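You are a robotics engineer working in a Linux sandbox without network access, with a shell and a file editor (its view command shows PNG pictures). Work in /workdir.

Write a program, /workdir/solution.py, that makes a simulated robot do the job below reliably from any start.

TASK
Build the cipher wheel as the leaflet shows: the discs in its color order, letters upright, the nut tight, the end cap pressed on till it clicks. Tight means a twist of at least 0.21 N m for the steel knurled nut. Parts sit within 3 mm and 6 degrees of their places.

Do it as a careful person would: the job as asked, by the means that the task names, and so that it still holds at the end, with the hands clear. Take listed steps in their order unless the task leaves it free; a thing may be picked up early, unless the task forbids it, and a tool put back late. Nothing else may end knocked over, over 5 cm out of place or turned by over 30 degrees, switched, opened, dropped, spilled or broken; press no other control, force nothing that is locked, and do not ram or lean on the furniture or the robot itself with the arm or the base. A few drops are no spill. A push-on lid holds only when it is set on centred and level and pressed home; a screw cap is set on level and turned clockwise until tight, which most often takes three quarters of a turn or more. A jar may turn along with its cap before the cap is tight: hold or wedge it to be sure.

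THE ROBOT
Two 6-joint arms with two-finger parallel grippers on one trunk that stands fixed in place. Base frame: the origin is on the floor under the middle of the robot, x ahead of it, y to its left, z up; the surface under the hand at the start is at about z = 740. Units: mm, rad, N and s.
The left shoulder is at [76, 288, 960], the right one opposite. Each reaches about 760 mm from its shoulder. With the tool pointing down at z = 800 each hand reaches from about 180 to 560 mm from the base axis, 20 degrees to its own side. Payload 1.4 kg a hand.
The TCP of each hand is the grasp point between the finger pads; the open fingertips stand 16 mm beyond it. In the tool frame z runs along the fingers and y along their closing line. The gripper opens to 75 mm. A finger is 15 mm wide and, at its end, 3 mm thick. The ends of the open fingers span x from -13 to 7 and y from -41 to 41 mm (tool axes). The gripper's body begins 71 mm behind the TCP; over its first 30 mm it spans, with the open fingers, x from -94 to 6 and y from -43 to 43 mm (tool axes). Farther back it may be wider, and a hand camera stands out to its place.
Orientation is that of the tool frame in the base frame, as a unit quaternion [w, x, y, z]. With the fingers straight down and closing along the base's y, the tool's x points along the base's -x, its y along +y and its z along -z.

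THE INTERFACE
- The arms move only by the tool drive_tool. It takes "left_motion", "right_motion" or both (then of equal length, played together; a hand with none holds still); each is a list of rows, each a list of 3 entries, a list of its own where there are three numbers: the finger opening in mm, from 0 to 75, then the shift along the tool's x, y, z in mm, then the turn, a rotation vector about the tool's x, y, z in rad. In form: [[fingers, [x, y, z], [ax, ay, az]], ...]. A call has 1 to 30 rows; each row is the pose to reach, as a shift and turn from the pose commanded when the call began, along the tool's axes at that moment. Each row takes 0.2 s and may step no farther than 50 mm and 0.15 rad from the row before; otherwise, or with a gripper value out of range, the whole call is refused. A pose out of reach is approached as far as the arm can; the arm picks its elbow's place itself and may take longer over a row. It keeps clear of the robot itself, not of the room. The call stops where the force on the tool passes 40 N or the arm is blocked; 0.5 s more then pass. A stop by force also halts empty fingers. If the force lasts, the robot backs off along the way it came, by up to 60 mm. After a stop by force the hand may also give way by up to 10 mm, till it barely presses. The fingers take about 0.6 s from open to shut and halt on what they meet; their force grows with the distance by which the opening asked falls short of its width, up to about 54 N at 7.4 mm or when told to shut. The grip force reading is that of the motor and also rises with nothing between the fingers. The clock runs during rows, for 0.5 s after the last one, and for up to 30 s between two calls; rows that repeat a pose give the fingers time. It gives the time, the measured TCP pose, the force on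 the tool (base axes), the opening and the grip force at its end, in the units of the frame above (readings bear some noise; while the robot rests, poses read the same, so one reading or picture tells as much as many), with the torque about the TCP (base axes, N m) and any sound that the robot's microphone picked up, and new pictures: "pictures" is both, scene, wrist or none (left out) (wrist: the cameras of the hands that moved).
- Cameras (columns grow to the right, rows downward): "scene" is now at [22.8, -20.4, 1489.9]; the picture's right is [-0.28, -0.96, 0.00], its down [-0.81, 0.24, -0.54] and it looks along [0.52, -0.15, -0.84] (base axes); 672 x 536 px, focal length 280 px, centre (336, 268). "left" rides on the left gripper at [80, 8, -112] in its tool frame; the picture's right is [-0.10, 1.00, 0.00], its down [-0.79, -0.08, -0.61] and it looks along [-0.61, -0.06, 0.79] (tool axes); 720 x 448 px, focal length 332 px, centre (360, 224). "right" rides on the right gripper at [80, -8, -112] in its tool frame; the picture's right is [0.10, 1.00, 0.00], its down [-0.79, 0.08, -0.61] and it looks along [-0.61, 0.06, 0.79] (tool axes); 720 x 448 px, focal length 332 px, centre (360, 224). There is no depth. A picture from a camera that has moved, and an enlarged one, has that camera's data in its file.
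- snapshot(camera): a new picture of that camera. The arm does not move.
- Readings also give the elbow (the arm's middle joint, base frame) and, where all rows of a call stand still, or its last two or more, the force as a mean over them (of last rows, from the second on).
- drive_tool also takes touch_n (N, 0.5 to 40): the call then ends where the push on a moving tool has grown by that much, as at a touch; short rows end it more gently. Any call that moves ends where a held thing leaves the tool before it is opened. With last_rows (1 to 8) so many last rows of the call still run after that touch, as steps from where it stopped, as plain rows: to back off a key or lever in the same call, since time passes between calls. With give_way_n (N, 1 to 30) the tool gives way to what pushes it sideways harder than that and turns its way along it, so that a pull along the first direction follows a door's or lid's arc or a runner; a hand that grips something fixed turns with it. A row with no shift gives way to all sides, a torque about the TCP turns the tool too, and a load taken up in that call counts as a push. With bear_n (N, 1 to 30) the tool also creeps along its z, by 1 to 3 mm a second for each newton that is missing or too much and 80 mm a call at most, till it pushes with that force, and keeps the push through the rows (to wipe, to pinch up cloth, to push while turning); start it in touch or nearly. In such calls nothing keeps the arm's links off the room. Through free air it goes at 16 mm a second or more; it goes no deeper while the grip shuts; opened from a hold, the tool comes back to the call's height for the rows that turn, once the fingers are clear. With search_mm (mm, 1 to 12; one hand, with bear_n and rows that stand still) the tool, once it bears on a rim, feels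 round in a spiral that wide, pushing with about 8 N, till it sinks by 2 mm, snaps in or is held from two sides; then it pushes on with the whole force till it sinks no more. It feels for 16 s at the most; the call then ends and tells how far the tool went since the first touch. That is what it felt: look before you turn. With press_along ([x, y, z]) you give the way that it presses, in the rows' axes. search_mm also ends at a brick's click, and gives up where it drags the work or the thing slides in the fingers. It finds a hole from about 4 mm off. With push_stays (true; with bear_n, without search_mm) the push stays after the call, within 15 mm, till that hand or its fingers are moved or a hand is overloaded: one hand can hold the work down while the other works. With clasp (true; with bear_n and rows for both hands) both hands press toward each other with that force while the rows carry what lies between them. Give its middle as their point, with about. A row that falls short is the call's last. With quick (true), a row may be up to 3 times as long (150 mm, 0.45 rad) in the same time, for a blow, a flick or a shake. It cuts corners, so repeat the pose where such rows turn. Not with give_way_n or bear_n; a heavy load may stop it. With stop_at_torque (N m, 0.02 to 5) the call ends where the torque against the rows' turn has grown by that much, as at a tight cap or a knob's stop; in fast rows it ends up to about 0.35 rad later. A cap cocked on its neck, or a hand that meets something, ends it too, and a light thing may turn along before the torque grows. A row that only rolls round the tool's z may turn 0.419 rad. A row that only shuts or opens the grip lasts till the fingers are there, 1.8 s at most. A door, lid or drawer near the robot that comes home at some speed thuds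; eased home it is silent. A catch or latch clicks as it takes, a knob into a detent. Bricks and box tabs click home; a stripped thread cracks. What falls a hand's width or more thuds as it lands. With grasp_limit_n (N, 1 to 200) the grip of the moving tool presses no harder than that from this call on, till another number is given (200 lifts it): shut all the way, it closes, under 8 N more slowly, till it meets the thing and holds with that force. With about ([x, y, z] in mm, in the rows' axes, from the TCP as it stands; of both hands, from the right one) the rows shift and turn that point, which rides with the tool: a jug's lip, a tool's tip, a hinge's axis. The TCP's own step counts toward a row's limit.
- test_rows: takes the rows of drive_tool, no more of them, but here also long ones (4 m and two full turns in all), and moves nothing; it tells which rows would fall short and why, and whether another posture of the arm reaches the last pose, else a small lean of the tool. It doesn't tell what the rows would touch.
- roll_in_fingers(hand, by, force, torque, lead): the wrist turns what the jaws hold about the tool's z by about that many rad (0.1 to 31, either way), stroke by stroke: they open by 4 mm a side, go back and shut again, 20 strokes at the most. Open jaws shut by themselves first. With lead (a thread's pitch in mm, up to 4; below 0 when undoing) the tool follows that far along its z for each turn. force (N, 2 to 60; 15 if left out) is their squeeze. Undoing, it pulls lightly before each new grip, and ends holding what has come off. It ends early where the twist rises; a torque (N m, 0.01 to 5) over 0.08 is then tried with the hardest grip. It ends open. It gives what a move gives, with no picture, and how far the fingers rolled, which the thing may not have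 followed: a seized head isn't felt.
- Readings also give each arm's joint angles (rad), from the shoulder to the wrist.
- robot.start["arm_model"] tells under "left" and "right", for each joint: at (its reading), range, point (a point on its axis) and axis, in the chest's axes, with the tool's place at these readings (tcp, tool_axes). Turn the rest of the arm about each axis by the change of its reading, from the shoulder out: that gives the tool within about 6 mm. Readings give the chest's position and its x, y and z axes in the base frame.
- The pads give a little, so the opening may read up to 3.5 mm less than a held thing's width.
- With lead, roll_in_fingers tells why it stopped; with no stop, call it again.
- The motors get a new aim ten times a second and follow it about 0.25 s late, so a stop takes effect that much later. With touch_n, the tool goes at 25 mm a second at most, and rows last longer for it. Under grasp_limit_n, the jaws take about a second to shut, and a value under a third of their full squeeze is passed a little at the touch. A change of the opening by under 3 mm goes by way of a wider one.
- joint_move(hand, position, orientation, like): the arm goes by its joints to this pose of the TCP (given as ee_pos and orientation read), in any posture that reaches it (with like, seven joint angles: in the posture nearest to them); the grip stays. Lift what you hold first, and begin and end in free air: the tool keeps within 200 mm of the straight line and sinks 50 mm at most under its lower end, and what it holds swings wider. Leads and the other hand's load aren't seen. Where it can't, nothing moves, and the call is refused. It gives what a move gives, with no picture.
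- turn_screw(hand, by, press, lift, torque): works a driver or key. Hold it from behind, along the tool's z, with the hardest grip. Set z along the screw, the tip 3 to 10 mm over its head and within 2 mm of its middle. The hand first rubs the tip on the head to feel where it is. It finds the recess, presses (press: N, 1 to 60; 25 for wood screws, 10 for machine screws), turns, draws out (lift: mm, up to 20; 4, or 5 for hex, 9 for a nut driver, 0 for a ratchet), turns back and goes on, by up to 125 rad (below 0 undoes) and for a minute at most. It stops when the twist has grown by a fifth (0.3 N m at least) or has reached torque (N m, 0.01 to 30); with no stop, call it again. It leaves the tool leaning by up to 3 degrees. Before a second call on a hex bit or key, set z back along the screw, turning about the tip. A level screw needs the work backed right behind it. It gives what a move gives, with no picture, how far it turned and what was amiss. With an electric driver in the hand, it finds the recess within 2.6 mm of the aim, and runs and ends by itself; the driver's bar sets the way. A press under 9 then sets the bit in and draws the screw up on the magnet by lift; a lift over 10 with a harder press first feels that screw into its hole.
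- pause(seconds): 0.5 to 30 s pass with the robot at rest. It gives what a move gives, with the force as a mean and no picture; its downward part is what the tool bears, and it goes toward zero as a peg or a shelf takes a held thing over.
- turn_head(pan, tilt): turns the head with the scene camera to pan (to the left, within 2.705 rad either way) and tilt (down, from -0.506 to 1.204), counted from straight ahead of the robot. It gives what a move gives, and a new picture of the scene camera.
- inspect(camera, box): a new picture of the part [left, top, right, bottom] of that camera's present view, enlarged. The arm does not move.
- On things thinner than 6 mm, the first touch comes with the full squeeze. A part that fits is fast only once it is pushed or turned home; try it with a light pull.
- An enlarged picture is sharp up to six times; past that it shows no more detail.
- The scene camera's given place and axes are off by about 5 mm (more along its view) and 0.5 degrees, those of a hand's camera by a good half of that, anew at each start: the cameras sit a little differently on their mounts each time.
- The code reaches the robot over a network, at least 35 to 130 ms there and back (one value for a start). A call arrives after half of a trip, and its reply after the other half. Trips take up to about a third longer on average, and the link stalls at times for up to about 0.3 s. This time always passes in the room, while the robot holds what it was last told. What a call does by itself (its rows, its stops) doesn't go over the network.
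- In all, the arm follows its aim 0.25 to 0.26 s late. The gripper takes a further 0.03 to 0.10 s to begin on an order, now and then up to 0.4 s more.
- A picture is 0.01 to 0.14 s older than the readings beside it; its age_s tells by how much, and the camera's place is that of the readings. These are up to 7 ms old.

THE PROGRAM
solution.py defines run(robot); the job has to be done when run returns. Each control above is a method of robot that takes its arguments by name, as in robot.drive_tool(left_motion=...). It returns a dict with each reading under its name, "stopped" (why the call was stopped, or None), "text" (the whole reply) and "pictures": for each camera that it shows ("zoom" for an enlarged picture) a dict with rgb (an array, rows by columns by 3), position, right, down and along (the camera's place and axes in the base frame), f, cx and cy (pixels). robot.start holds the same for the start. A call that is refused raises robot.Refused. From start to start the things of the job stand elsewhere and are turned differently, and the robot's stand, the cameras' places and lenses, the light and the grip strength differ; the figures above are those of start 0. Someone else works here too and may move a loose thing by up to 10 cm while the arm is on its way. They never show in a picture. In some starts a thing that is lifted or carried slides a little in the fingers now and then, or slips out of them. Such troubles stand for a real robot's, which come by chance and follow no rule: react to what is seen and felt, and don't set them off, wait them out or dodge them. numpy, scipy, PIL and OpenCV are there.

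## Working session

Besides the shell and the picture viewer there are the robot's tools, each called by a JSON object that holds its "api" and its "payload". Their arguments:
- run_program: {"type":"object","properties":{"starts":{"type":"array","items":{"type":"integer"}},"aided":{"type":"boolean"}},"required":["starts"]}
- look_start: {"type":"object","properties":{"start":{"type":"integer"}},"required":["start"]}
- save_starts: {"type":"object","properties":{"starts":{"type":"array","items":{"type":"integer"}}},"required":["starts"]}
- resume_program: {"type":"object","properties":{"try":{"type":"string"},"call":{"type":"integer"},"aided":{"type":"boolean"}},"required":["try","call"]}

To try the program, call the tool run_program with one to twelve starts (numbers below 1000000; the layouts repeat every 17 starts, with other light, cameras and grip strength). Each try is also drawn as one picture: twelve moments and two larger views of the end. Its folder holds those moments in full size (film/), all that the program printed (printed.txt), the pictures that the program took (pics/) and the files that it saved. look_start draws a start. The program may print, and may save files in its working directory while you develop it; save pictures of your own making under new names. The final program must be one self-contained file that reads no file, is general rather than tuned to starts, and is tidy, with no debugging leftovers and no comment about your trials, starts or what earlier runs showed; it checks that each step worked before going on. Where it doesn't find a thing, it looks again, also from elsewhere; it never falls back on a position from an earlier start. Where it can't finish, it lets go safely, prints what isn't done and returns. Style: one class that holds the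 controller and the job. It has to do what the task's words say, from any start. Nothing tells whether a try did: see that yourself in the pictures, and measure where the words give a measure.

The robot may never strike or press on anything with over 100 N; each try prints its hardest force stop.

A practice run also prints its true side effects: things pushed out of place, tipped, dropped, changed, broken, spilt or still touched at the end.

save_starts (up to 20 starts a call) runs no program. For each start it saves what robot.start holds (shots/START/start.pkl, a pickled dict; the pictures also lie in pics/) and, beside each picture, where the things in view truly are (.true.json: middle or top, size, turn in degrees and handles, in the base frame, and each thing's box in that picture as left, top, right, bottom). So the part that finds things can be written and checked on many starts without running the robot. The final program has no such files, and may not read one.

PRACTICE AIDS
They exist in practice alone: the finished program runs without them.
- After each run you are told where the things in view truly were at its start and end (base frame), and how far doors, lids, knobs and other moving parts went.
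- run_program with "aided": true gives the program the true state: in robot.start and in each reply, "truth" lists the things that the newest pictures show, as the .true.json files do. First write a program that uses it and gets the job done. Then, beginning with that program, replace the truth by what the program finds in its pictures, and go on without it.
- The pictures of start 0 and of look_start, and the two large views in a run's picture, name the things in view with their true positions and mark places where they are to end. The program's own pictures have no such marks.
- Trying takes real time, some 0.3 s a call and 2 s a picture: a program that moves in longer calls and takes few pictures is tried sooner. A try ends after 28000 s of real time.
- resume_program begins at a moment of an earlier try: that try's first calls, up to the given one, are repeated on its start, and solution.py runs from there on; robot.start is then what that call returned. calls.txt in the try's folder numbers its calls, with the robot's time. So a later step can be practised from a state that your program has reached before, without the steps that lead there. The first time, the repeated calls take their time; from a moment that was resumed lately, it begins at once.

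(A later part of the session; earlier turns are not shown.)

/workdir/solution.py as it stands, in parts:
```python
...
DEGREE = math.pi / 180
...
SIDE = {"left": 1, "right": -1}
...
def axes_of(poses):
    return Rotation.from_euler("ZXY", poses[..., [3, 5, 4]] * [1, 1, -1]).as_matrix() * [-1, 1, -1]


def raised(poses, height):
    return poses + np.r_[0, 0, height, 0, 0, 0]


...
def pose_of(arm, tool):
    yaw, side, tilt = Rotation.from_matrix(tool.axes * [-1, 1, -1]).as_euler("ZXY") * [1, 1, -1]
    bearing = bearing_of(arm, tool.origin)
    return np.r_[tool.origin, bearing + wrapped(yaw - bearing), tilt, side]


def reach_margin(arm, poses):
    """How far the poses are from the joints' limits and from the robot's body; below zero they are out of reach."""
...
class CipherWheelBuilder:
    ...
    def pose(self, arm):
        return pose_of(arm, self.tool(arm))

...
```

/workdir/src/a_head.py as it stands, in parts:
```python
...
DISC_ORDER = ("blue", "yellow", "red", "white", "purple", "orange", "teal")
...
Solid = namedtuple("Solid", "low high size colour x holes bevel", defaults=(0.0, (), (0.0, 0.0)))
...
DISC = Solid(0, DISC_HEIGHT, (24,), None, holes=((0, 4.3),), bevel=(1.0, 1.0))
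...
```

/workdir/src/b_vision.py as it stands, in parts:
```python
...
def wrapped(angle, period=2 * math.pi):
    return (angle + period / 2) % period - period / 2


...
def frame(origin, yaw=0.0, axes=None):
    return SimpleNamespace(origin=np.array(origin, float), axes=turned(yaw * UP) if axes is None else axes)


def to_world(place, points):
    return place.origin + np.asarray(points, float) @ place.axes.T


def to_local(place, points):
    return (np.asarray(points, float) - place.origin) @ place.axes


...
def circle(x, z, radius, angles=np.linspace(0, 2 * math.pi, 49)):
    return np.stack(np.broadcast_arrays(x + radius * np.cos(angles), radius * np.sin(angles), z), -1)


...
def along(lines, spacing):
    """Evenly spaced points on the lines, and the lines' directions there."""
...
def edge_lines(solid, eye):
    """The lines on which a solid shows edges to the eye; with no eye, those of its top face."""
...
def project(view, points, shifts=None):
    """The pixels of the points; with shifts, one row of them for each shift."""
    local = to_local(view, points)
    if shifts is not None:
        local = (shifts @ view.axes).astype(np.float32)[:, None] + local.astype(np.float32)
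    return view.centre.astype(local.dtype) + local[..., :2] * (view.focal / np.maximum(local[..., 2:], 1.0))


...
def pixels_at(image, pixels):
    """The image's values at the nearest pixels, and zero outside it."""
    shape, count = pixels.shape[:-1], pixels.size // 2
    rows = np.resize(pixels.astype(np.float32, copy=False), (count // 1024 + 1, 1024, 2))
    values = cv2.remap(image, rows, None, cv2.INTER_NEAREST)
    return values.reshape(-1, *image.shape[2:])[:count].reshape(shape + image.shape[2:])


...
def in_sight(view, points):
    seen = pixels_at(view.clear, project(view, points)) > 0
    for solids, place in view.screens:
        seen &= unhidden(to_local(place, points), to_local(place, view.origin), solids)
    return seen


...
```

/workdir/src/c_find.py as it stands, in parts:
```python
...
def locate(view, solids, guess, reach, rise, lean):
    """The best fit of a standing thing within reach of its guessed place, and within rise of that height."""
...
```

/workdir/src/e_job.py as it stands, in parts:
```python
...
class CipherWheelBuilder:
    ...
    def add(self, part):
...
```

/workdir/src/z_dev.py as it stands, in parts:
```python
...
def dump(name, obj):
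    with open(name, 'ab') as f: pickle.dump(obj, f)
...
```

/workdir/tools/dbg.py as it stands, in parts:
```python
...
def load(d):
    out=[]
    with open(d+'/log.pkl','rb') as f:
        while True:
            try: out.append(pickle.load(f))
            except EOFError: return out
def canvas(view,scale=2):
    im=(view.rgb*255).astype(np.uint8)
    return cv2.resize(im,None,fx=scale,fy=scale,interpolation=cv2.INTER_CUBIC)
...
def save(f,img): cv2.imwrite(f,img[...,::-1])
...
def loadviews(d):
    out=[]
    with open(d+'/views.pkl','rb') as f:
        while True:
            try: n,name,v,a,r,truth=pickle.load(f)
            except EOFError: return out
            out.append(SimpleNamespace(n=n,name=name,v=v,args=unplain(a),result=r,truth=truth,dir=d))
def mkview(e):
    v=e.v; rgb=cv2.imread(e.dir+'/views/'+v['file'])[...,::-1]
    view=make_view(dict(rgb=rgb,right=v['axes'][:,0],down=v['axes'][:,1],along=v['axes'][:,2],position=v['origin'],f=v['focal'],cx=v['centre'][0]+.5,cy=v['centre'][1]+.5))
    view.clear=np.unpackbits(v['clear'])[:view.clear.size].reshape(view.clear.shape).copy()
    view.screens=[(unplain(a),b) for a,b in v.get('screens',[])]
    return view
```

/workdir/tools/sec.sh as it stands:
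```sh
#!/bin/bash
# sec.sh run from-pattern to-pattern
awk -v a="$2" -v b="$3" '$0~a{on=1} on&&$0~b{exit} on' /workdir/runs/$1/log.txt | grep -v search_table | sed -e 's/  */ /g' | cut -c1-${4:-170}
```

```bash
cd /workdir && ls shots | tr '\n' ' '; cat > tools/colours.py <<'EOF'
exec(open('/workdir/tools/dbg.py').read())
import os
# collect disc pixel samples from the runs' views, by truth
S=[]
for d in sorted(glob.glob('runs/01[3468]_*')):
    if not os.path.exists(d+'/views.pkl'): continue
    try: ev=loadviews(d)
    except Exception as x: print(d,x); continue
    seen=set(); count=0
    for e in ev:
        if e.v['file'] in seen or e.name not in('search_table','locate'): continue
        seen.add(e.v['file']); scene=e.v['origin'][2]>1300
        if scene and count>=2: continue
        count+=scene
        if not scene and not (e.name=='locate' and e.args[0][0].colour in DISC_ORDER): continue
        v=mkview(e)
        for t in e.truth:
            if 'cipher disc' not in t['name'] or abs(t['centre'][2]-746)>1: continue
            name=t['name'].split()[0]; g=frame([*t['centre'][:2],740])
            if not scene and np.linalg.norm((g.origin-e.result.origin)[:2])>25: continue
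            px=project(v,to_world(g,circle(0,12,24)))
            if px.min()<0 or (px>v.clear.shape[::-1]).any(): continue
            sol=[DISC._replace(colour=name)]
            v.clear[2:-2,2:-2]=1 if scene else v.clear[2:-2,2:-2]
            p=locate(v,sol,g,12,1,0.001) if scene else e.result
            if p.quality<0.45: continue
            eye=to_local(p,v.origin); a=math.atan2(eye[1],eye[0])
            top=np.vstack([circle(0,12,r,np.arange(24)*math.pi/12) for r in(9,14,19)])
            side=np.vstack([circle(0,z,24,a+np.linspace(-1,1,18)) for z in(3,6,9)])
            f=lambda P:pixels_at(v.rgb,project(v,to_world(p,P)))
            S.append((d[5:],e.n,scene,name,f(top),f(side)))
pickle.dump(S,open('dev/colours.pkl','wb')); print(len(S),sum(s[2] for s in S))
EOF
time python3 tools/colours.py
```

```text
0 1 10 1000 1001 1002 1003 1004 1005 1006 1007 1008 1009 1010 1011 1012 1013 1014 1015 1016 1017 1018 1019 11 12 13 14 15 16 2 3 4 5 6 7 8 9 312 134
real	0m45.689s
user	0m40.023s
sys	0m2.040s
```

```bash
cd /workdir && cat > tools/colours2.py <<'EOF'
exec(open('/workdir/tools/dbg.py').read())
S=pickle.load(open('dev/colours.pkl','rb'))
# plus the wide start pictures
rows=[]
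def hsv(c): return cv2.cvtColor(np.float32(c)[None],cv2.COLOR_RGB2HSV)[0]
img=np.zeros((7*2*30,0,3),np.uint8); cols=[]
for name in DISC_ORDER:
    for scene in (True,False):
        T=np.array([hsv(np.median(s[4],0)[None])[0] for s in S if s[3]==name and s[2]==scene])
        D=np.array([hsv(np.median(s[5],0)[None])[0] for s in S if s[3]==name and s[2]==scene])
        if name=='red': T[:,0]=wrapped(T[:,0],360); D[:,0]=wrapped(D[:,0],360)
        f=lambda X:' '.join(str(np.percentile(X[:,k],[0,50,100]).round(2 if k else 0)) for k in range(3))
        print(name.ljust(7),'scene' if scene else 'hand ',len(T),'top',f(T),' side',f(D))
        strip=np.zeros((30,40*30,3))
        for i,s in enumerate([s for s in S if s[3]==name and s[2]==scene][:40]):
            strip[:18,i*30:i*30+28]=np.median(s[4],0); strip[18:28,i*30:i*30+28]=np.median(s[5],0)
        cols.append(strip)
save('view/p1.png',np.uint8(np.vstack(cols)*255))
EOF
python3 tools/colours2.py; python3 - <<'EOF'
exec(open('/workdir/tools/dbg.py').read())
ims=[]
for k in range(1000,1020):
    s=pickle.load(open(f'/workdir/shots/{k}/start.pkl','rb')); ims.append(s['pictures']['scene']['rgb'][120:400,130:530])
save('/workdir/view/p2.png',np.vstack([np.hstack(ims[i:i+5]) for i in range(0,20,5)]))
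EOF
```

```text
blue    scene 17 top [212. 215. 217.] [0.63 0.72 0.77] [0.53 0.69 0.84]  side [228. 270. 339.] [0.29 0.46 0.75] [0.1  0.14 0.25]
blue    hand  26 top [216. 218. 221.] [0.57 0.68 0.77] [0.17 0.32 0.62]  side [221. 246. 343.] [0.29 0.38 0.7 ] [0.08 0.12 0.34]
yellow  scene 18 top [48. 54. 60.] [0.19 0.69 0.79] [0.82 0.94 1.  ]  side [29. 33. 36.] [0.9  0.98 1.  ] [0.25 0.33 0.57]
yellow  hand  21 top [39. 45. 53.] [0.72 0.82 0.88] [0.34 0.72 0.98]  side [30. 38. 42.] [0.82 0.91 0.98] [0.34 0.43 0.55]
red     scene 19 top [1. 5. 6.] [0.38 0.69 0.79] [0.74 0.85 1.  ]  side [ 3.  8. 11.] [0.76 0.97 1.  ] [0.21 0.27 0.4 ]
red     hand  28 top [2. 4. 7.] [0.7  0.78 0.87] [0.23 0.47 0.88]  side [ 3.  6. 10.] [0.69 0.9  1.  ] [0.13 0.21 0.6 ]
white   scene 19 top [  0.  51. 177.] [0.   0.05 0.12] [0.74 0.84 1.  ]  side [19. 25. 36.] [0.17 0.36 0.62] [0.2  0.26 0.47]
white   hand  27 top [ 32.  40. 130.] [0.03 0.14 0.25] [0.4  0.58 0.89]  side [20. 27. 39.] [0.08 0.27 0.53] [0.17 0.29 0.52]
purple  scene 23 top [262. 271. 279.] [0.42 0.52 0.54] [0.47 0.71 0.93]  side [283. 315. 352.] [0.43 0.6  0.88] [0.08 0.19 0.31]
purple  hand  29 top [264. 275. 298.] [0.4  0.53 0.58] [0.19 0.42 0.76]  side [273. 290. 335.] [0.41 0.58 0.73] [0.04 0.24 0.41]
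orange  scene 18 top [24. 28. 41.] [0.39 0.84 0.88] [0.69 0.85 1.  ]  side [ 1. 13. 19.] [0.94 1.   1.  ] [0.17 0.24 0.52]
orange  hand  24 top [19. 22. 25.] [0.73 0.86 0.89] [0.32 0.53 0.96]  side [11. 15. 19.] [0.91 0.93 1.  ] [0.16 0.28 0.39]
teal    scene 20 top [173. 176. 181.] [0.41 0.64 0.66] [0.67 0.83 1.  ]  side [ 57. 127. 160.] [0.21 0.3  0.5 ] [0.12 0.21 0.25]
teal    hand  23 top [157. 174. 178.] [0.57 0.69 0.74] [0.18 0.45 0.82]  side [ 60. 154. 176.] [0.17 0.42 0.64] [0.05 0.24 0.43]
```

View /workdir/view/p2.png

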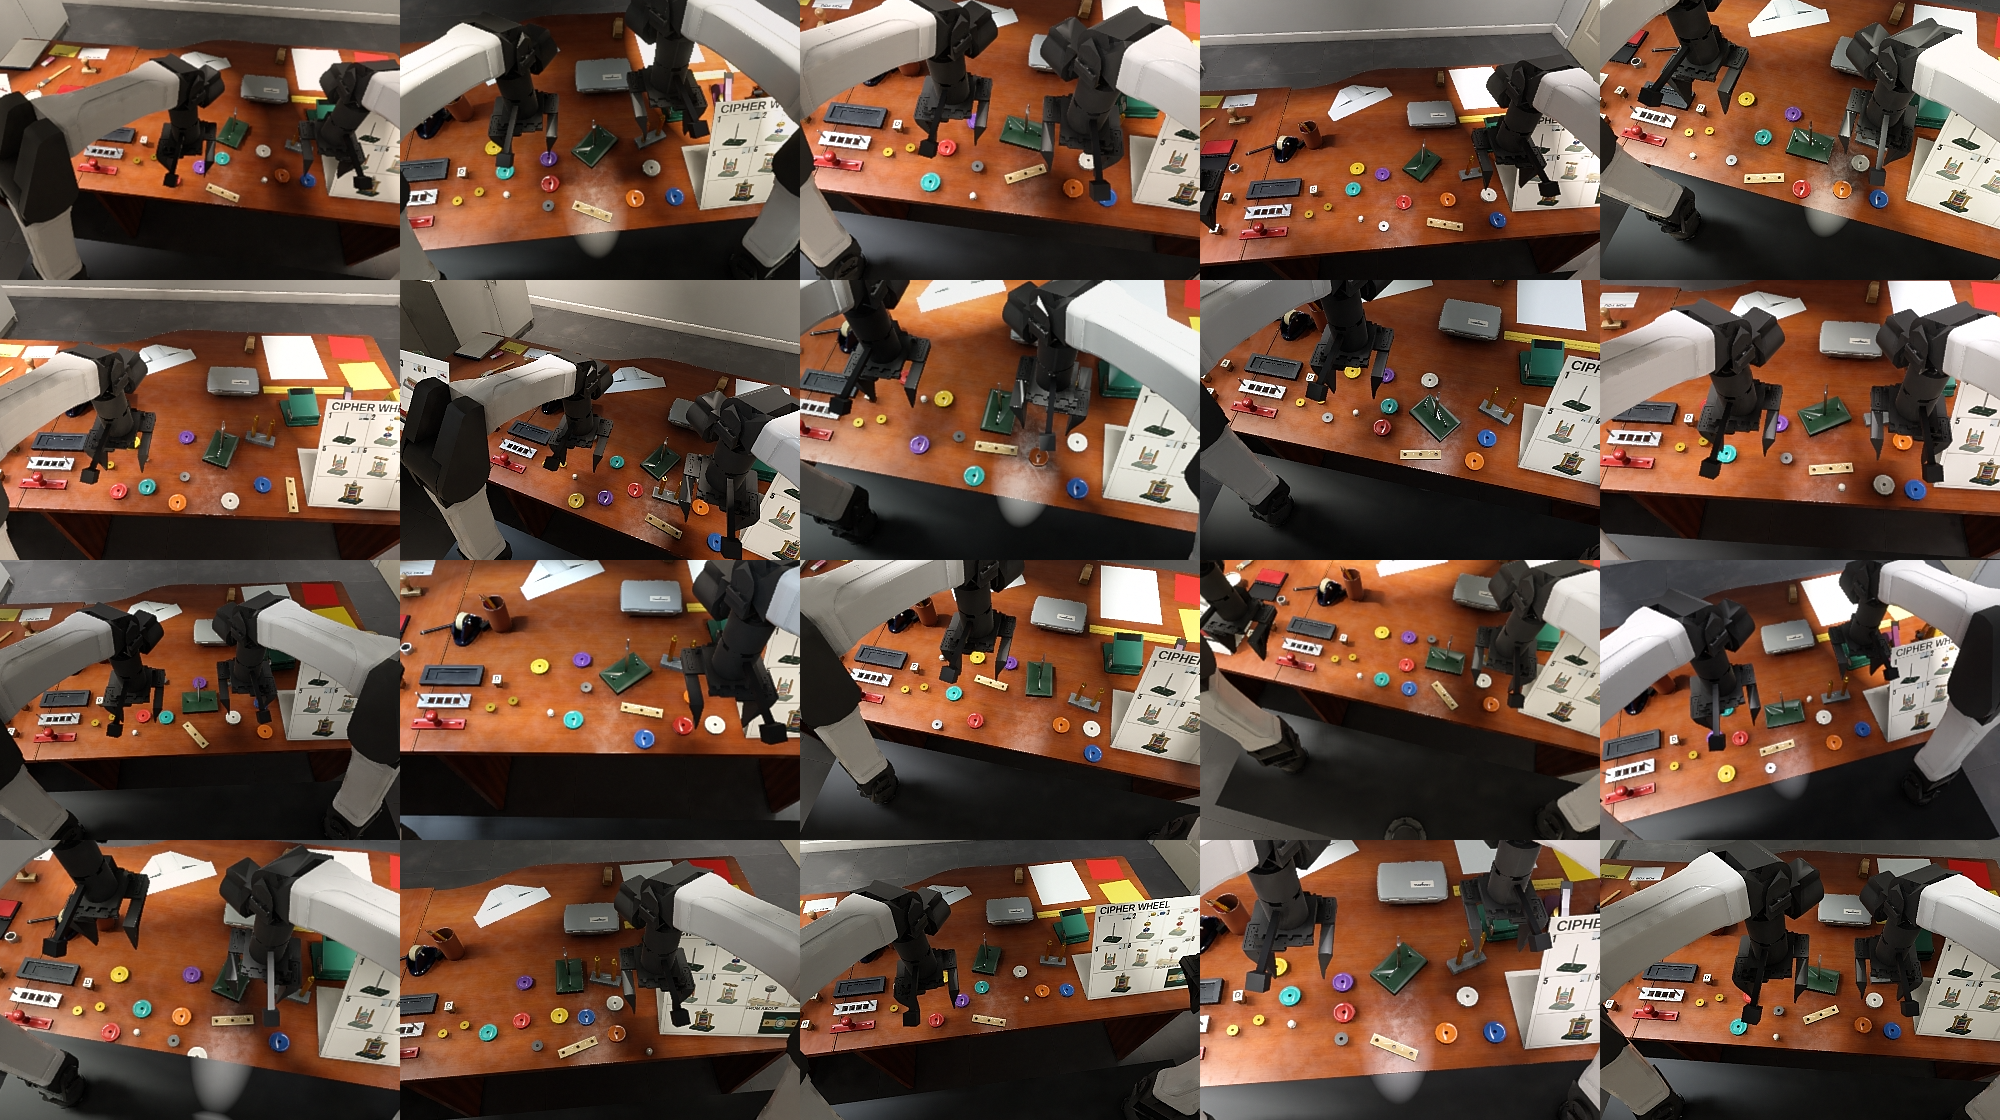

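```bash
cd /workdir && ls runs/018_start36/pics | head -12; python3 - <<'EOF'
import cv2,numpy as np,glob,json
fs=sorted(glob.glob('/workdir/runs/018_start36/pics/*scene*.png'))[:3]+sorted(glob.glob('/workdir/runs/018_start36/pics/*zoom*.png'))[:2]
print(fs)
ims=[cv2.resize(cv2.imread(f),(672,536)) for f in fs[1:2]+fs[-2:]]
cv2.imwrite('/workdir/view/p1.png',np.hstack(ims))
EOF
```

```text
000_left.json
000_left.png
000_right.json
000_right.png
000_scene.json
000_scene.png
007_scene.json
007_scene.png
008_zoom.json
008_zoom.png
009_zoom.json
009_zoom.png
['/workdir/runs/018_start36/pics/000_scene.png', '/workdir/runs/018_start36/pics/007_scene.png', '/workdir/runs/018_start36/pics/017_scene.png', '/workdir/runs/018_start36/pics/008_zoom.png', '/workdir/runs/018_start36/pics/009_zoom.png']
```

View /workdir/view/p1.png

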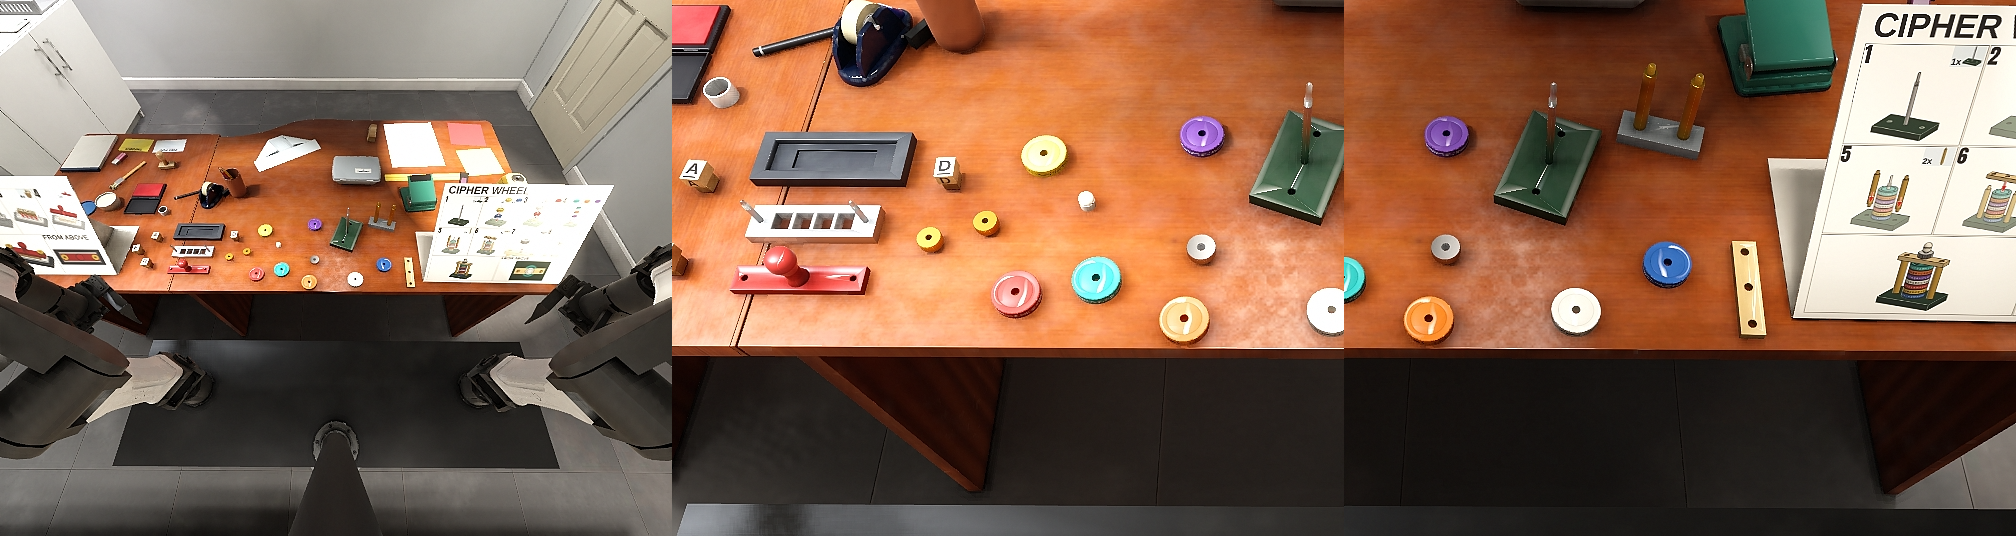

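```bash
cd /workdir && cat > tools/axle.py <<'EOF'
exec(open('/workdir/tools/dbg.py').read())
R=np.arange(2,5.1,.25); bands=[(18,40),(40,65),(65,90),(90,104),(104,112),(112,120),(120,128),(128,136)]
acc=np.zeros((len(bands),len(R))); n=0; crops=[]
for d in sorted(glob.glob('runs/018_*')):
    for e in loadviews(d):
        if e.name!='locate' or e.args[0][0].colour!='green' or len(e.args[0])!=3 or e.result.match<.55: continue
        v=mkview(e); p=e.result
        if not in_sight(v,to_world(p,[[0,0,140],[0,0,100],[0,0,60]])).all(): continue
        eye=to_local(p,v.origin)
        if np.hypot(*eye[:2])<60: continue
        n+=1
        for i,(a,b) in enumerate(bands):
            for j,r in enumerate(R):
                pts,tan=along(edge_lines(Solid(a,b,(r,),None),eye)[:2],1.0)
                acc[i,j]+=pixels_at(v.contrast,project(v,to_world(p,pts))).mean()
        if len(crops)<8 and n%3==0:
            im=canvas(v,3); c=(project(v,to_world(p,[0,0,90]))*3).astype(int); im=np.pad(im,((300,300),(300,300),(0,0))); crops.append(im[c[1]:c[1]+600,c[0]+190:c[0]+410])
print(n)
for b,a in zip(bands,acc): print(b,R[a.argmax()],(a/n).round(0))
save('view/p1.png',np.hstack(crops))
EOF
python3 tools/axle.py
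```

```text
31
(18, 40) 3.75 [1. 1. 2. 3. 3. 4. 5. 6. 6. 5. 5. 4. 3.]
(40, 65) 3.75 [2. 2. 3. 3. 4. 6. 7. 7. 7. 7. 6. 5. 4.]
(65, 90) 4.0 [2. 2. 2. 3. 4. 5. 6. 7. 7. 6. 5. 4. 3.]
(90, 104) 4.0 [1. 2. 2. 2. 3. 3. 4. 5. 5. 5. 4. 3. 2.]
(104, 112) 3.75 [6. 6. 6. 6. 6. 7. 7. 8. 8. 7. 5. 4. 3.]
(112, 120) 4.0 [ 6.  6.  6.  7.  7.  8.  9. 10. 10. 10.  8.  6.  5.]
(120, 128) 3.0 [4. 5. 6. 8. 8. 8. 7. 5. 5. 4. 3. 3. 2.]
(128, 136) 3.0 [4. 5. 7. 9. 9. 8. 7. 5. 4. 3. 2. 2. 2.]
```

View /workdir/view/p1.png

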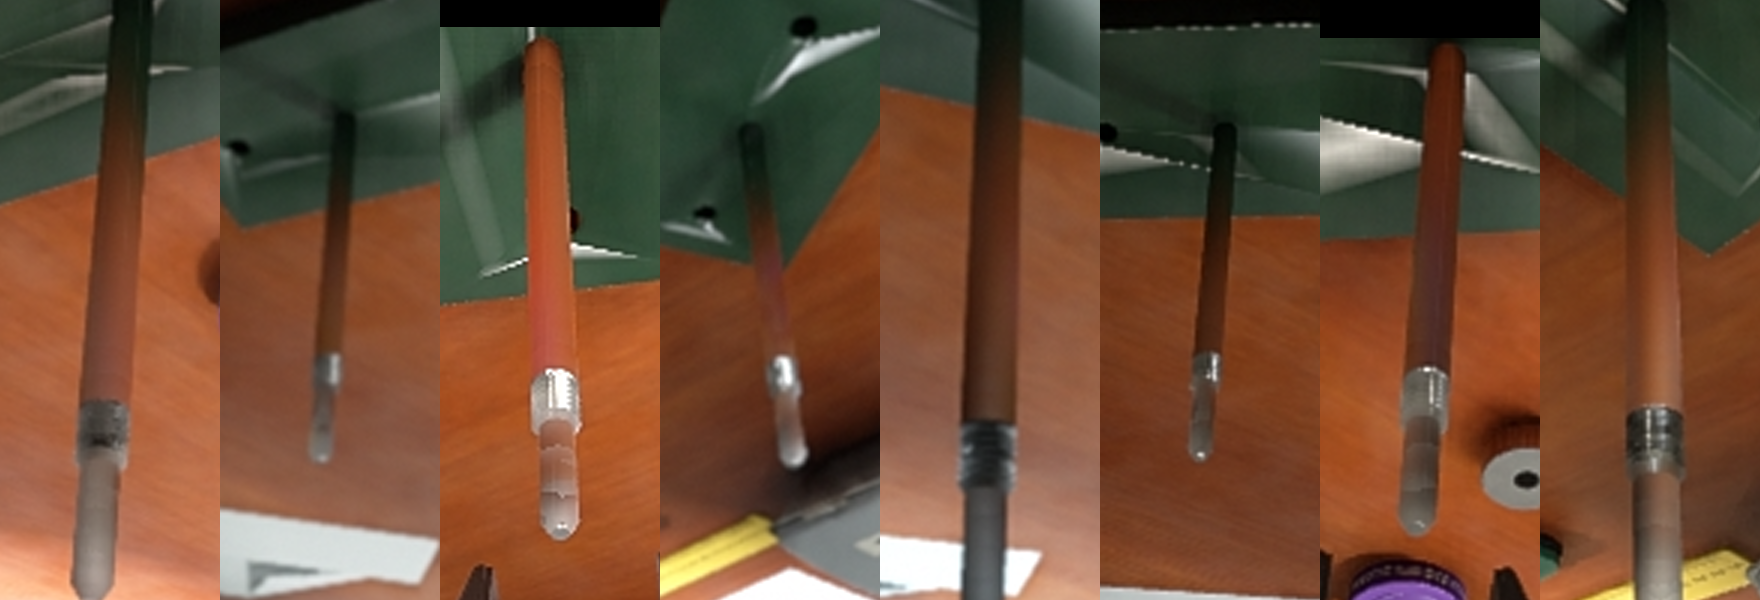

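```bash
cd /workdir && cat src/[a-d]_*.py > solution.py && cat >> solution.py <<'EOF'

import re, pickle
def run(robot):
    out=[]
    st=robot.start
    for name,side in SIDE.items():
        arm=SimpleNamespace(name=name,side=side,lean=np.eye(3),shift=np.zeros(3))
        w,x,y,z=st[name+'_orientation']; R=Rotation.from_quat([x,y,z,w]).as_matrix(); p0=np.array(st[name+'_ee_pos'])
        now=pose_of(arm,frame(p0,axes=R))
        def row(pose,o): return [o,list(map(float,(pose[:3]-p0)@R)),list(map(float,Rotation.from_matrix(R.T@axes_of(pose)).as_rotvec()))]
        if name=='right': continue
        for yy in (199,100,0):
          for yaw in (-50,-72,-90,-110,-130):
            for tilt in (-10,0,15):
              for o in (30,66):
                a=np.array([340,yy,757,yaw*DEGREE,tilt*DEGREE,0]); b=a.copy(); b[0]=140
                if reach_margin(arm,a[None])[0]<0: continue
                r=robot.test_rows(left_motion=[row((now+raised(a,150))/2,o),row(raised(a,150),o),row(a,o),row(b,o)])
                t=r['text']; m=re.search(r'row 4: ([^;]*); short by ([\d.]+) mm',t)
                P=np.tile(a,(200,1)); P[:,0]=np.arange(340,140,-1); mm=reach_margin(arm,P); bad=np.nonzero(mm<0)[0]
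                print(yy,yaw,tilt,o,'model',P[bad[0],0] if len(bad) else None,'true',(140+float(m.group(2)),m.group(1)[:40]) if m else t[:100], 'EARLY' if re.search(r'row [123]:',t) else '')
EOF
python3 -m py_compile solution.py
```

```text
(no output)
```

{"api": "run_program", "payload": {"starts": [52], "aided": true}}

```text
start 52: the program ran to its end; ended at 9 s after 90 calls; force stops 0; side effects: none; picture: runs/020_start52/film.png
truly, at the start (base frame, mm): green iron foot middle [358.0, 106.0, 810.0], turned -91.0 degrees; blue cipher disc middle [258.0, -102.0, 746.0], turned 61.0 degrees; yellow cipher disc middle [456.0, 332.0, 746.0], turned -151.0 degrees; red cipher disc middle [231.0, 96.0, 746.0], turned -101.0 degrees; white cipher disc middle [342.0, -38.0, 746.0], turned -135.0 degrees; purple cipher disc middle [444.0, 182.0, 746.0], turned 80.0 degrees; orange cipher disc middle [257.0, -7.0, 746.0], turned -60.0 degrees; teal cipher disc middle [348.0, 241.0, 746.0], turned 52.0 degrees; brass post middle [419.0, -33.0, 799.0], turned 83.0 degrees; brass post middle [413.0, -80.0, 799.0], turned 83.0 degrees; maple bridge middle [233.0, 199.0, 745.0], turned -72.0 degrees; steel knurled nut middle [257.0, 300.0, 747.0], turned -38.0 degrees; white end cap middle [242.0, 408.0, 750.0], turned 128.0 degrees; post holder middle [416.0, -57.0, 748.0], turned -97.0 degrees; brass thumb nut middle [325.0, 394.0, 747.0], turned 90.0 degrees; brass thumb nut middle [305.0, 448.0, 747.0], turned 90.0 degrees
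truly, at the end (base frame, mm): green iron foot middle [358.0, 106.0, 810.0], turned -91.0 degrees; blue cipher disc middle [258.0, -102.0, 746.0], turned 61.0 degrees; yellow cipher disc middle [456.0, 332.0, 746.0], turned -151.0 degrees; red cipher disc middle [231.0, 96.0, 746.0], turned -101.0 degrees; white cipher disc middle [342.0, -38.0, 746.0], turned -135.0 degrees; purple cipher disc middle [444.0, 182.0, 746.0], turned 80.0 degrees; orange cipher disc middle [257.0, -7.0, 746.0], turned -60.0 degrees; teal cipher disc middle [348.0, 241.0, 746.0], turned 52.0 degrees; brass post middle [419.0, -33.0, 799.0], turned 83.0 degrees; brass post middle [413.0, -80.0, 799.0], turned 83.0 degrees; maple bridge middle [233.0, 199.0, 745.0], turned -72.0 degrees; steel knurled nut middle [257.0, 300.0, 747.0], turned -38.0 degrees; white end cap middle [242.0, 408.0, 750.0], turned 128.0 degrees; post holder middle [416.0, -57.0, 748.0], turned -97.0 degrees; brass thumb nut middle [325.0, 394.0, 747.0], turned 90.0 degrees; brass thumb nut middle [305.0, 448.0, 747.0], turned 90.0 degrees
et the other arm; short by 9.0 mm EARLY
0 -90 -10 30 model 229.0 true left hand would fall short: row 1, 2, 3, 4 (row 1: the arm would meet the other arm; short by 18.0 m EARLY
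0 -90 -10 66 model 229.0 true left hand would fall short: row 1, 2, 3, 4 (row 1: the arm would meet the other arm; short by 18.0 m EARLY
0 -90 0 30 model 229.0 true left hand would fall short: row 1, 2, 3, 4 (row 1: the arm would meet the other arm; short by 18.0 m EARLY
0 -90 0 66 model 229.0 true left hand would fall short: row 1, 2, 3, 4 (row 1: the arm would meet the other arm; short by 18.0 m EARLY
0 -90 15 30 model 229.0 true left hand would fall short: row 1, 2, 3, 4 (row 1: the arm would meet the other arm; short by 13.0 m EARLY
0 -90 15 66 model 229.0 true left hand would fall short: row 1, 2, 3, 4 (row 1: the arm would meet the other arm; short by 13.0 m EARLY
0 -110 -10 30 model 261.0 true left hand would fall short: row 1, 2, 3, 4 (row 1: the arm would meet the other arm; short by 27.0 m EARLY
0 -110 -10 66 model 261.0 true left hand would fall short: row 1, 2, 3, 4 (row 1: the arm would meet the other arm; short by 27.0 m EARLY
0 -110 0 30 model 258.0 true left hand would fall short: row 1, 2, 3, 4 (row 1: the arm would meet the other arm; short by 24.0 m EARLY
0 -110 0 66 model 258.0 true left hand would fall short: row 1, 2, 3, 4 (row 1: the arm would meet the other arm; short by 24.0 m EARLY
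0 -110 15 30 model 251.0 true left hand would fall short: row 1, 2, 3, 4 (row 1: the arm would meet the other arm; short by 17.0 m EARLY
0 -110 15 66 model 251.0 true left hand would fall short: row 1, 2, 3, 4 (row 1: the arm would meet the other arm; short by 17.0 m EARLY
0 -130 -10 30 model 281.0 true left hand would fall short: row 1, 2, 3, 4 (row 1: the arm would meet the other arm; short by 35.0 m EARLY
0 -130 -10 66 model 281.0 true left hand would fall short: row 1, 2, 3, 4 (row 1: the arm would meet the other arm; short by 35.0 m EARLY
0 -130 0 30 model 275.0 true left hand would fall short: row 1, 2, 3, 4 (row 1: the arm would meet the other arm; short by 30.0 m EARLY
0 -130 0 66 model 275.0 true left hand would fall short: row 1, 2, 3, 4 (row 1: the arm would meet the other arm; short by 30.0 m EARLY
0 -130 15 30 model 262.0 true left hand would fall short: row 1, 2, 3, 4 (row 1: the arm would meet the other arm; short by 20.0 m EARLY
0 -130 15 66 model 262.0 true left hand would fall short: row 1, 2, 3, 4 (row 1: the arm would meet the other arm; short by 20.0 m EARLY
```

```bash
cd /workdir && grep -v 'other arm' runs/020_start52/printed.txt | cut -c1-120 | head -50
```

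```text
199 -50 -10 30 model 214.0 true (209.0, "the arm would meet the robot's body") 
199 -50 -10 66 model 214.0 true (209.0, "the arm would meet the robot's body") 
199 -50 0 30 model 262.0 true (215.0, "the arm would meet the robot's body") 
199 -50 0 66 model 262.0 true (215.0, "the arm would meet the robot's body") 
199 -50 15 30 model 276.0 true (248.0, "the arm would meet the robot's body") 
199 -50 15 66 model 276.0 true (248.0, "the arm would meet the robot's body") 
199 -72 0 30 model 231.0 true (229.0, "the arm would meet the robot's body") 
199 -72 0 66 model 231.0 true (229.0, "the arm would meet the robot's body") 
199 -72 15 30 model 237.0 true (233.0, "the arm would meet the robot's body") 
199 -72 15 66 model 237.0 true (233.0, "the arm would meet the robot's body") 
199 -90 0 30 model 229.0 true (229.0, "the arm would meet the robot's body") 
199 -90 0 66 model 229.0 true (229.0, "the arm would meet the robot's body") 
199 -90 15 30 model 229.0 true (229.0, "the arm would meet the robot's body") 
199 -90 15 66 model 229.0 true (229.0, "the arm would meet the robot's body") 
199 -110 -10 30 model 261.0 true (258.0, "the arm would meet the robot's body") 
199 -110 -10 66 model 261.0 true (258.0, "the arm would meet the robot's body") 
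199 -110 0 30 model 258.0 true (254.0, "the arm would meet the robot's body") 
199 -110 0 66 model 258.0 true (254.0, "the arm would meet the robot's body") 
199 -110 15 30 model 251.0 true (248.0, "the arm would meet the robot's body") 
199 -110 15 66 model 251.0 true (248.0, "the arm would meet the robot's body") 
199 -130 -10 30 model 281.0 true (278.0, "the arm would meet the robot's body") 
199 -130 -10 66 model 281.0 true (278.0, "the arm would meet the robot's body") 
199 -130 0 30 model 275.0 true (271.0, "the arm would meet the robot's body") 
199 -130 0 66 model 275.0 true (271.0, "the arm would meet the robot's body") 
199 -130 15 30 model 262.0 true (261.0, "the arm would meet the robot's body") 
199 -130 15 66 model 262.0 true (261.0, "the arm would meet the robot's body") 
```

```bash
cd /workdir && for r in 37 38 42 44; do echo "# $r"; tools/sec.sh 018_start$r '== tighten' 'add end cap' 200 > /tmp/t.txt; grep 'strokes' /tmp/t.txt; grep -c stop_at /tmp/t.txt; grep 'twist_tight\|stop_at.*\(stopped\|TOUCH\|torque \)' /tmp/t.txt | cut -c1-150; grep showing /tmp/t.txt | awk '{printf "%s ",$4}'; echo; grep 'drive . 3 .*gap 2[89]' /tmp/t.txt | sed -e 's/.*M \[.*, .*, \(.*\)\].*/\1/' | tr '\n' ' '; echo; done; grep -h -i 'crack\|heard' runs/018_start*/log.txt | sed -e 's/.*heard/heard/' | sort | uniq -c
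```

```text
# 37
168 414.7 strokes left [ 0. 79.9 -120.1]
12
204 511.6 - twist_tight
239 557.3 drive l 10 {'stop_at_torque': 0.12} [467.7 147.2 875.5] gap 29.2 F [1.6, -1.4, 2.2] M [0.04, 0.0, -0.02] stopped in row 4 (left hand): the t
239 557.3 - twist_tight
0.36 0.43 0.50 0.49 0.43 0.35 0.26 0.20 0.16 0.15 0.16 
-0.01 0.02 0.06 0.03 0.05 0.05 0.06 0.07 0.06 0.07 0.08 0.06 0.05 0.04 0.03 0.05 0.04 0.02 0.04 0.05 0.04 0.05 0.02 0.05 0.1 0.05 0.05 0.08 0.03 0.09 0.13 0.17 0.16 0.19 0.24 0.24 0.31 0.34 0.39 0.44 0.3 
# 38
160 405.7 strokes left [ 0. 69.8 -130.2]
11
196 501.4 drive l 10 {'stop_at_torque': 0.12} [402. 97.6 875.4] gap 28.6 F [0.4, 1.3, -0.1] M [0.03, 0.05, -0.01] stopped in row 10 (left hand): the t
196 501.4 - twist_tight
0.34 0.38 0.42 0.44 0.43 0.37 0.31 0.25 0.22 0.21 0.19 
0.03 0.1 0.16 0.18 0.23 0.23 0.3 0.33 0.37 0.33 0.43 0.19 
# 42
204 496.4 strokes right [ 0. 136.1 -63.9]
11
242 601.6 drive r 10 {'stop_at_torque': 0.12} [428.2 -32.8 878.1] gap 28.5 F [-0.7, -0.4, 1.0] M [-0.01, 0.03, -0.04] stopped in row 10 (right hand): 
242 601.6 - twist_tight
0.35 0.41 0.45 0.43 0.36 0.27 0.19 0.15 0.13 0.12 0.14 
0.05 0.12 0.17 0.19 0.23 0.26 0.29 0.31 0.33 0.4 0.44 0.27 
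# 44
177 453.2 strokes left [ 5. 58.8 -141.2]
11
213 623.7 drive l 26 {'stop_at_torque': 0.12} [415.2 -10.1 877.9] gap 28.6 F [0.7, 1.6, -1.1] M [0.1, 0.1, -0.09] stopped in row 26 (left hand): the t
213 623.7 - twist_tight
0.33 0.42 0.47 0.44 0.35 0.26 0.21 0.17 0.16 0.17 0.18 
0.01 0.1 0.13 0.15 0.18 0.2 0.21 0.27 0.34 0.31 0.35 0.37 0.48 0.33 
      4 heard: snap']
      1 heard: thud']
```

```bash
cd /workdir && tools/sec.sh 018_start37 '^100 ' '^111 ' 170 | grep -v 'locate green'; cat > tools/slide.py <<'EOF'
exec(open('/workdir/tools/dbg.py').read())
# true in-hand position over time (reading frame), to see natural slides
for d in sys.argv[1:]:
    ev=[e for e in loadviews('runs/'+d) if e.name=='fit_held']
    print('#',d,'matches:',np.percentile([e.result.match for e in ev],[0,5,50]),'low:',[(e.n,e.args[1][0].colour,round(float(e.result.match),2)) for e in ev if e.result.match<.3][:12])
EOF
python3 tools/slide.py 018_start{52,36,37,38,42,44}
```

```text
100 259.9 drive l 6 [470.6 149.9 911. ] gap 62.5 F [-2.6, 1.4, -0.1] M [0.0, -0.03, -0.02] 
100 259.9 - confirm_seated purple disc left
100 259.9 showing 0.75 0.0s
100 259.9 == add orange disc
100 259.9 plan left cost 8.5 tilt 20 take yaw -40
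101 265.4 drive l 15 [ 435.4 -101.7 805.4] gap 66.3 F [-2.1, 3.3, 0.0] M [-0.02, -0.01, 0.0] 
101 265.4 locate orange m 0.74 q 0.83 d [ 3.4 -1.9 2.2] yaw -0.0 lean [-0.8 -0.1] 0.2s
101 265.4 - grasp left orange disc
102 266.7 drive l 2 [ 440.7 -103.8 781.9] gap 66.3 F [-1.1, 0.0, 0.6] M [0.01, 0.01, 0.04] 
103 267.6 drive l 6 {'touch_n': 4} [ 441.1 -103.7 780.6] gap 66.3 F [-0.6, -0.7, 0.1] M [0.0, 0.02, -0.02] TOUCH row 2 
104 269.6 drive l 6 {'touch_n': 8} [ 441.5 -103.9 762. ] gap 66.3 F [0.0, 0.3, 1.2] M [0.03, -0.01, -0.01] TOUCH row 6 
104 269.6 locate orange m 0.69 q 0.75 d [-0.1 0.7 0. ] yaw -0.0 lean [-1.2 -0. ] 0.2s
105 271.6 drive l 2 [ 440.1 -104.1 766. ] gap 45.6 F [-1.8, 1.5, -0.9] M [-0.05, -0.02, -0.02] 
106 273.0 drive l 4 [ 439.5 -102.6 790.8] gap 45.6 F [1.0, -0.3, -0.2] M [-0.01, 0.03, 0.0] 
106 273.0 fit_held SLID m 0.50 q 0.56 d [-2.3 0. -3.7] rot [-0.3 -0.7 0.2] 0.2s
106 273.0 put yaw (-40, 3.7)
107 279.7 drive l 16 [471.1 150.2 920.4] gap 45.6 F [2.8, -1.0, 0.6] M [0.01, 0.05, -0.01] 
107 279.7 - line_up left orange disc
107 279.7 fit_held m 0.53 q 0.65 d [ 0. 0.1 -0.1] rot [-0.1 -0.1 0.1] 0.3s
107 279.7 OVER est [ -1.5 -1.2 160.3] true [ -1. -1. 161.] tilt 1 ERR [-0.4 -0.1 -0.7]
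108 281.7 drive l 3 [471.7 151.4 907.8] gap 45.6 F [1.9, -1.2, 0.9] M [0.01, 0.02, 0.02] 
108 281.7 fit_held m 0.54 q 0.67 d [ 0. 0.1 -0.1] rot [-0.1 -0.1 0.1] 0.2s
108 281.7 OVER est [ -0.2 1.1 148.1] true [ 1. 1. 149.] tilt 1 ERR [-1.3 0.1 -0.9]
109 283.1 drive l 2 [471.5 150.3 907.6] gap 45.6 F [-0.4, 0.0, 1.2] M [0.0, -0.03, -0.02] 
109 283.1 fit_held m 0.53 q 0.65 d [ 0. 0.1 -0.1] rot [-0.1 -0.1 0.1] 0.2s
109 283.1 OVER est [ -0.3 0.2 148. ] true [ 0. 1. 149.] tilt 1 ERR [-0.3 -0.7 -1. ]
109 283.1 - lower_in left orange disc
110 287.5 drive l 16 {'touch_n': 5} [471.4 149.9 835.9] gap 45.8 F [-1.0, -0.1, -0.4] M [0.01, -0.01, 0.01] TOUCH row 16 
110 287.5 - release left
# 018_start52 matches: [0.26 0.31 0.49] low: [(133, 'brass', 0.28), (135, 'brass', 0.26)]
# 018_start36 matches: [0.22 0.55 0.7 ] low: [(51, 'yellow', 0.24), (53, 'yellow', 0.22), (54, 'yellow', 0.22)]
# 018_start37 matches: [0.3  0.35 0.59] low: [(262, 'white', 0.3)]
# 018_start38 matches: [0.12 0.49 0.58] low: [(126, 'brass', 0.3), (127, 'brass', 0.12)]
# 018_start42 matches: [0.13 0.24 0.51] low: [(132, 'brass', 0.29), (133, 'brass', 0.13), (134, 'brass', 0.14), (266, 'white', 0.2), (267, 'white', 0.29), (268, 'white', 0.25)]
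# 018_start44 matches: [0.18 0.36 0.56] low: [(133, 'brass', 0.27), (135, 'brass', 0.18)]
```

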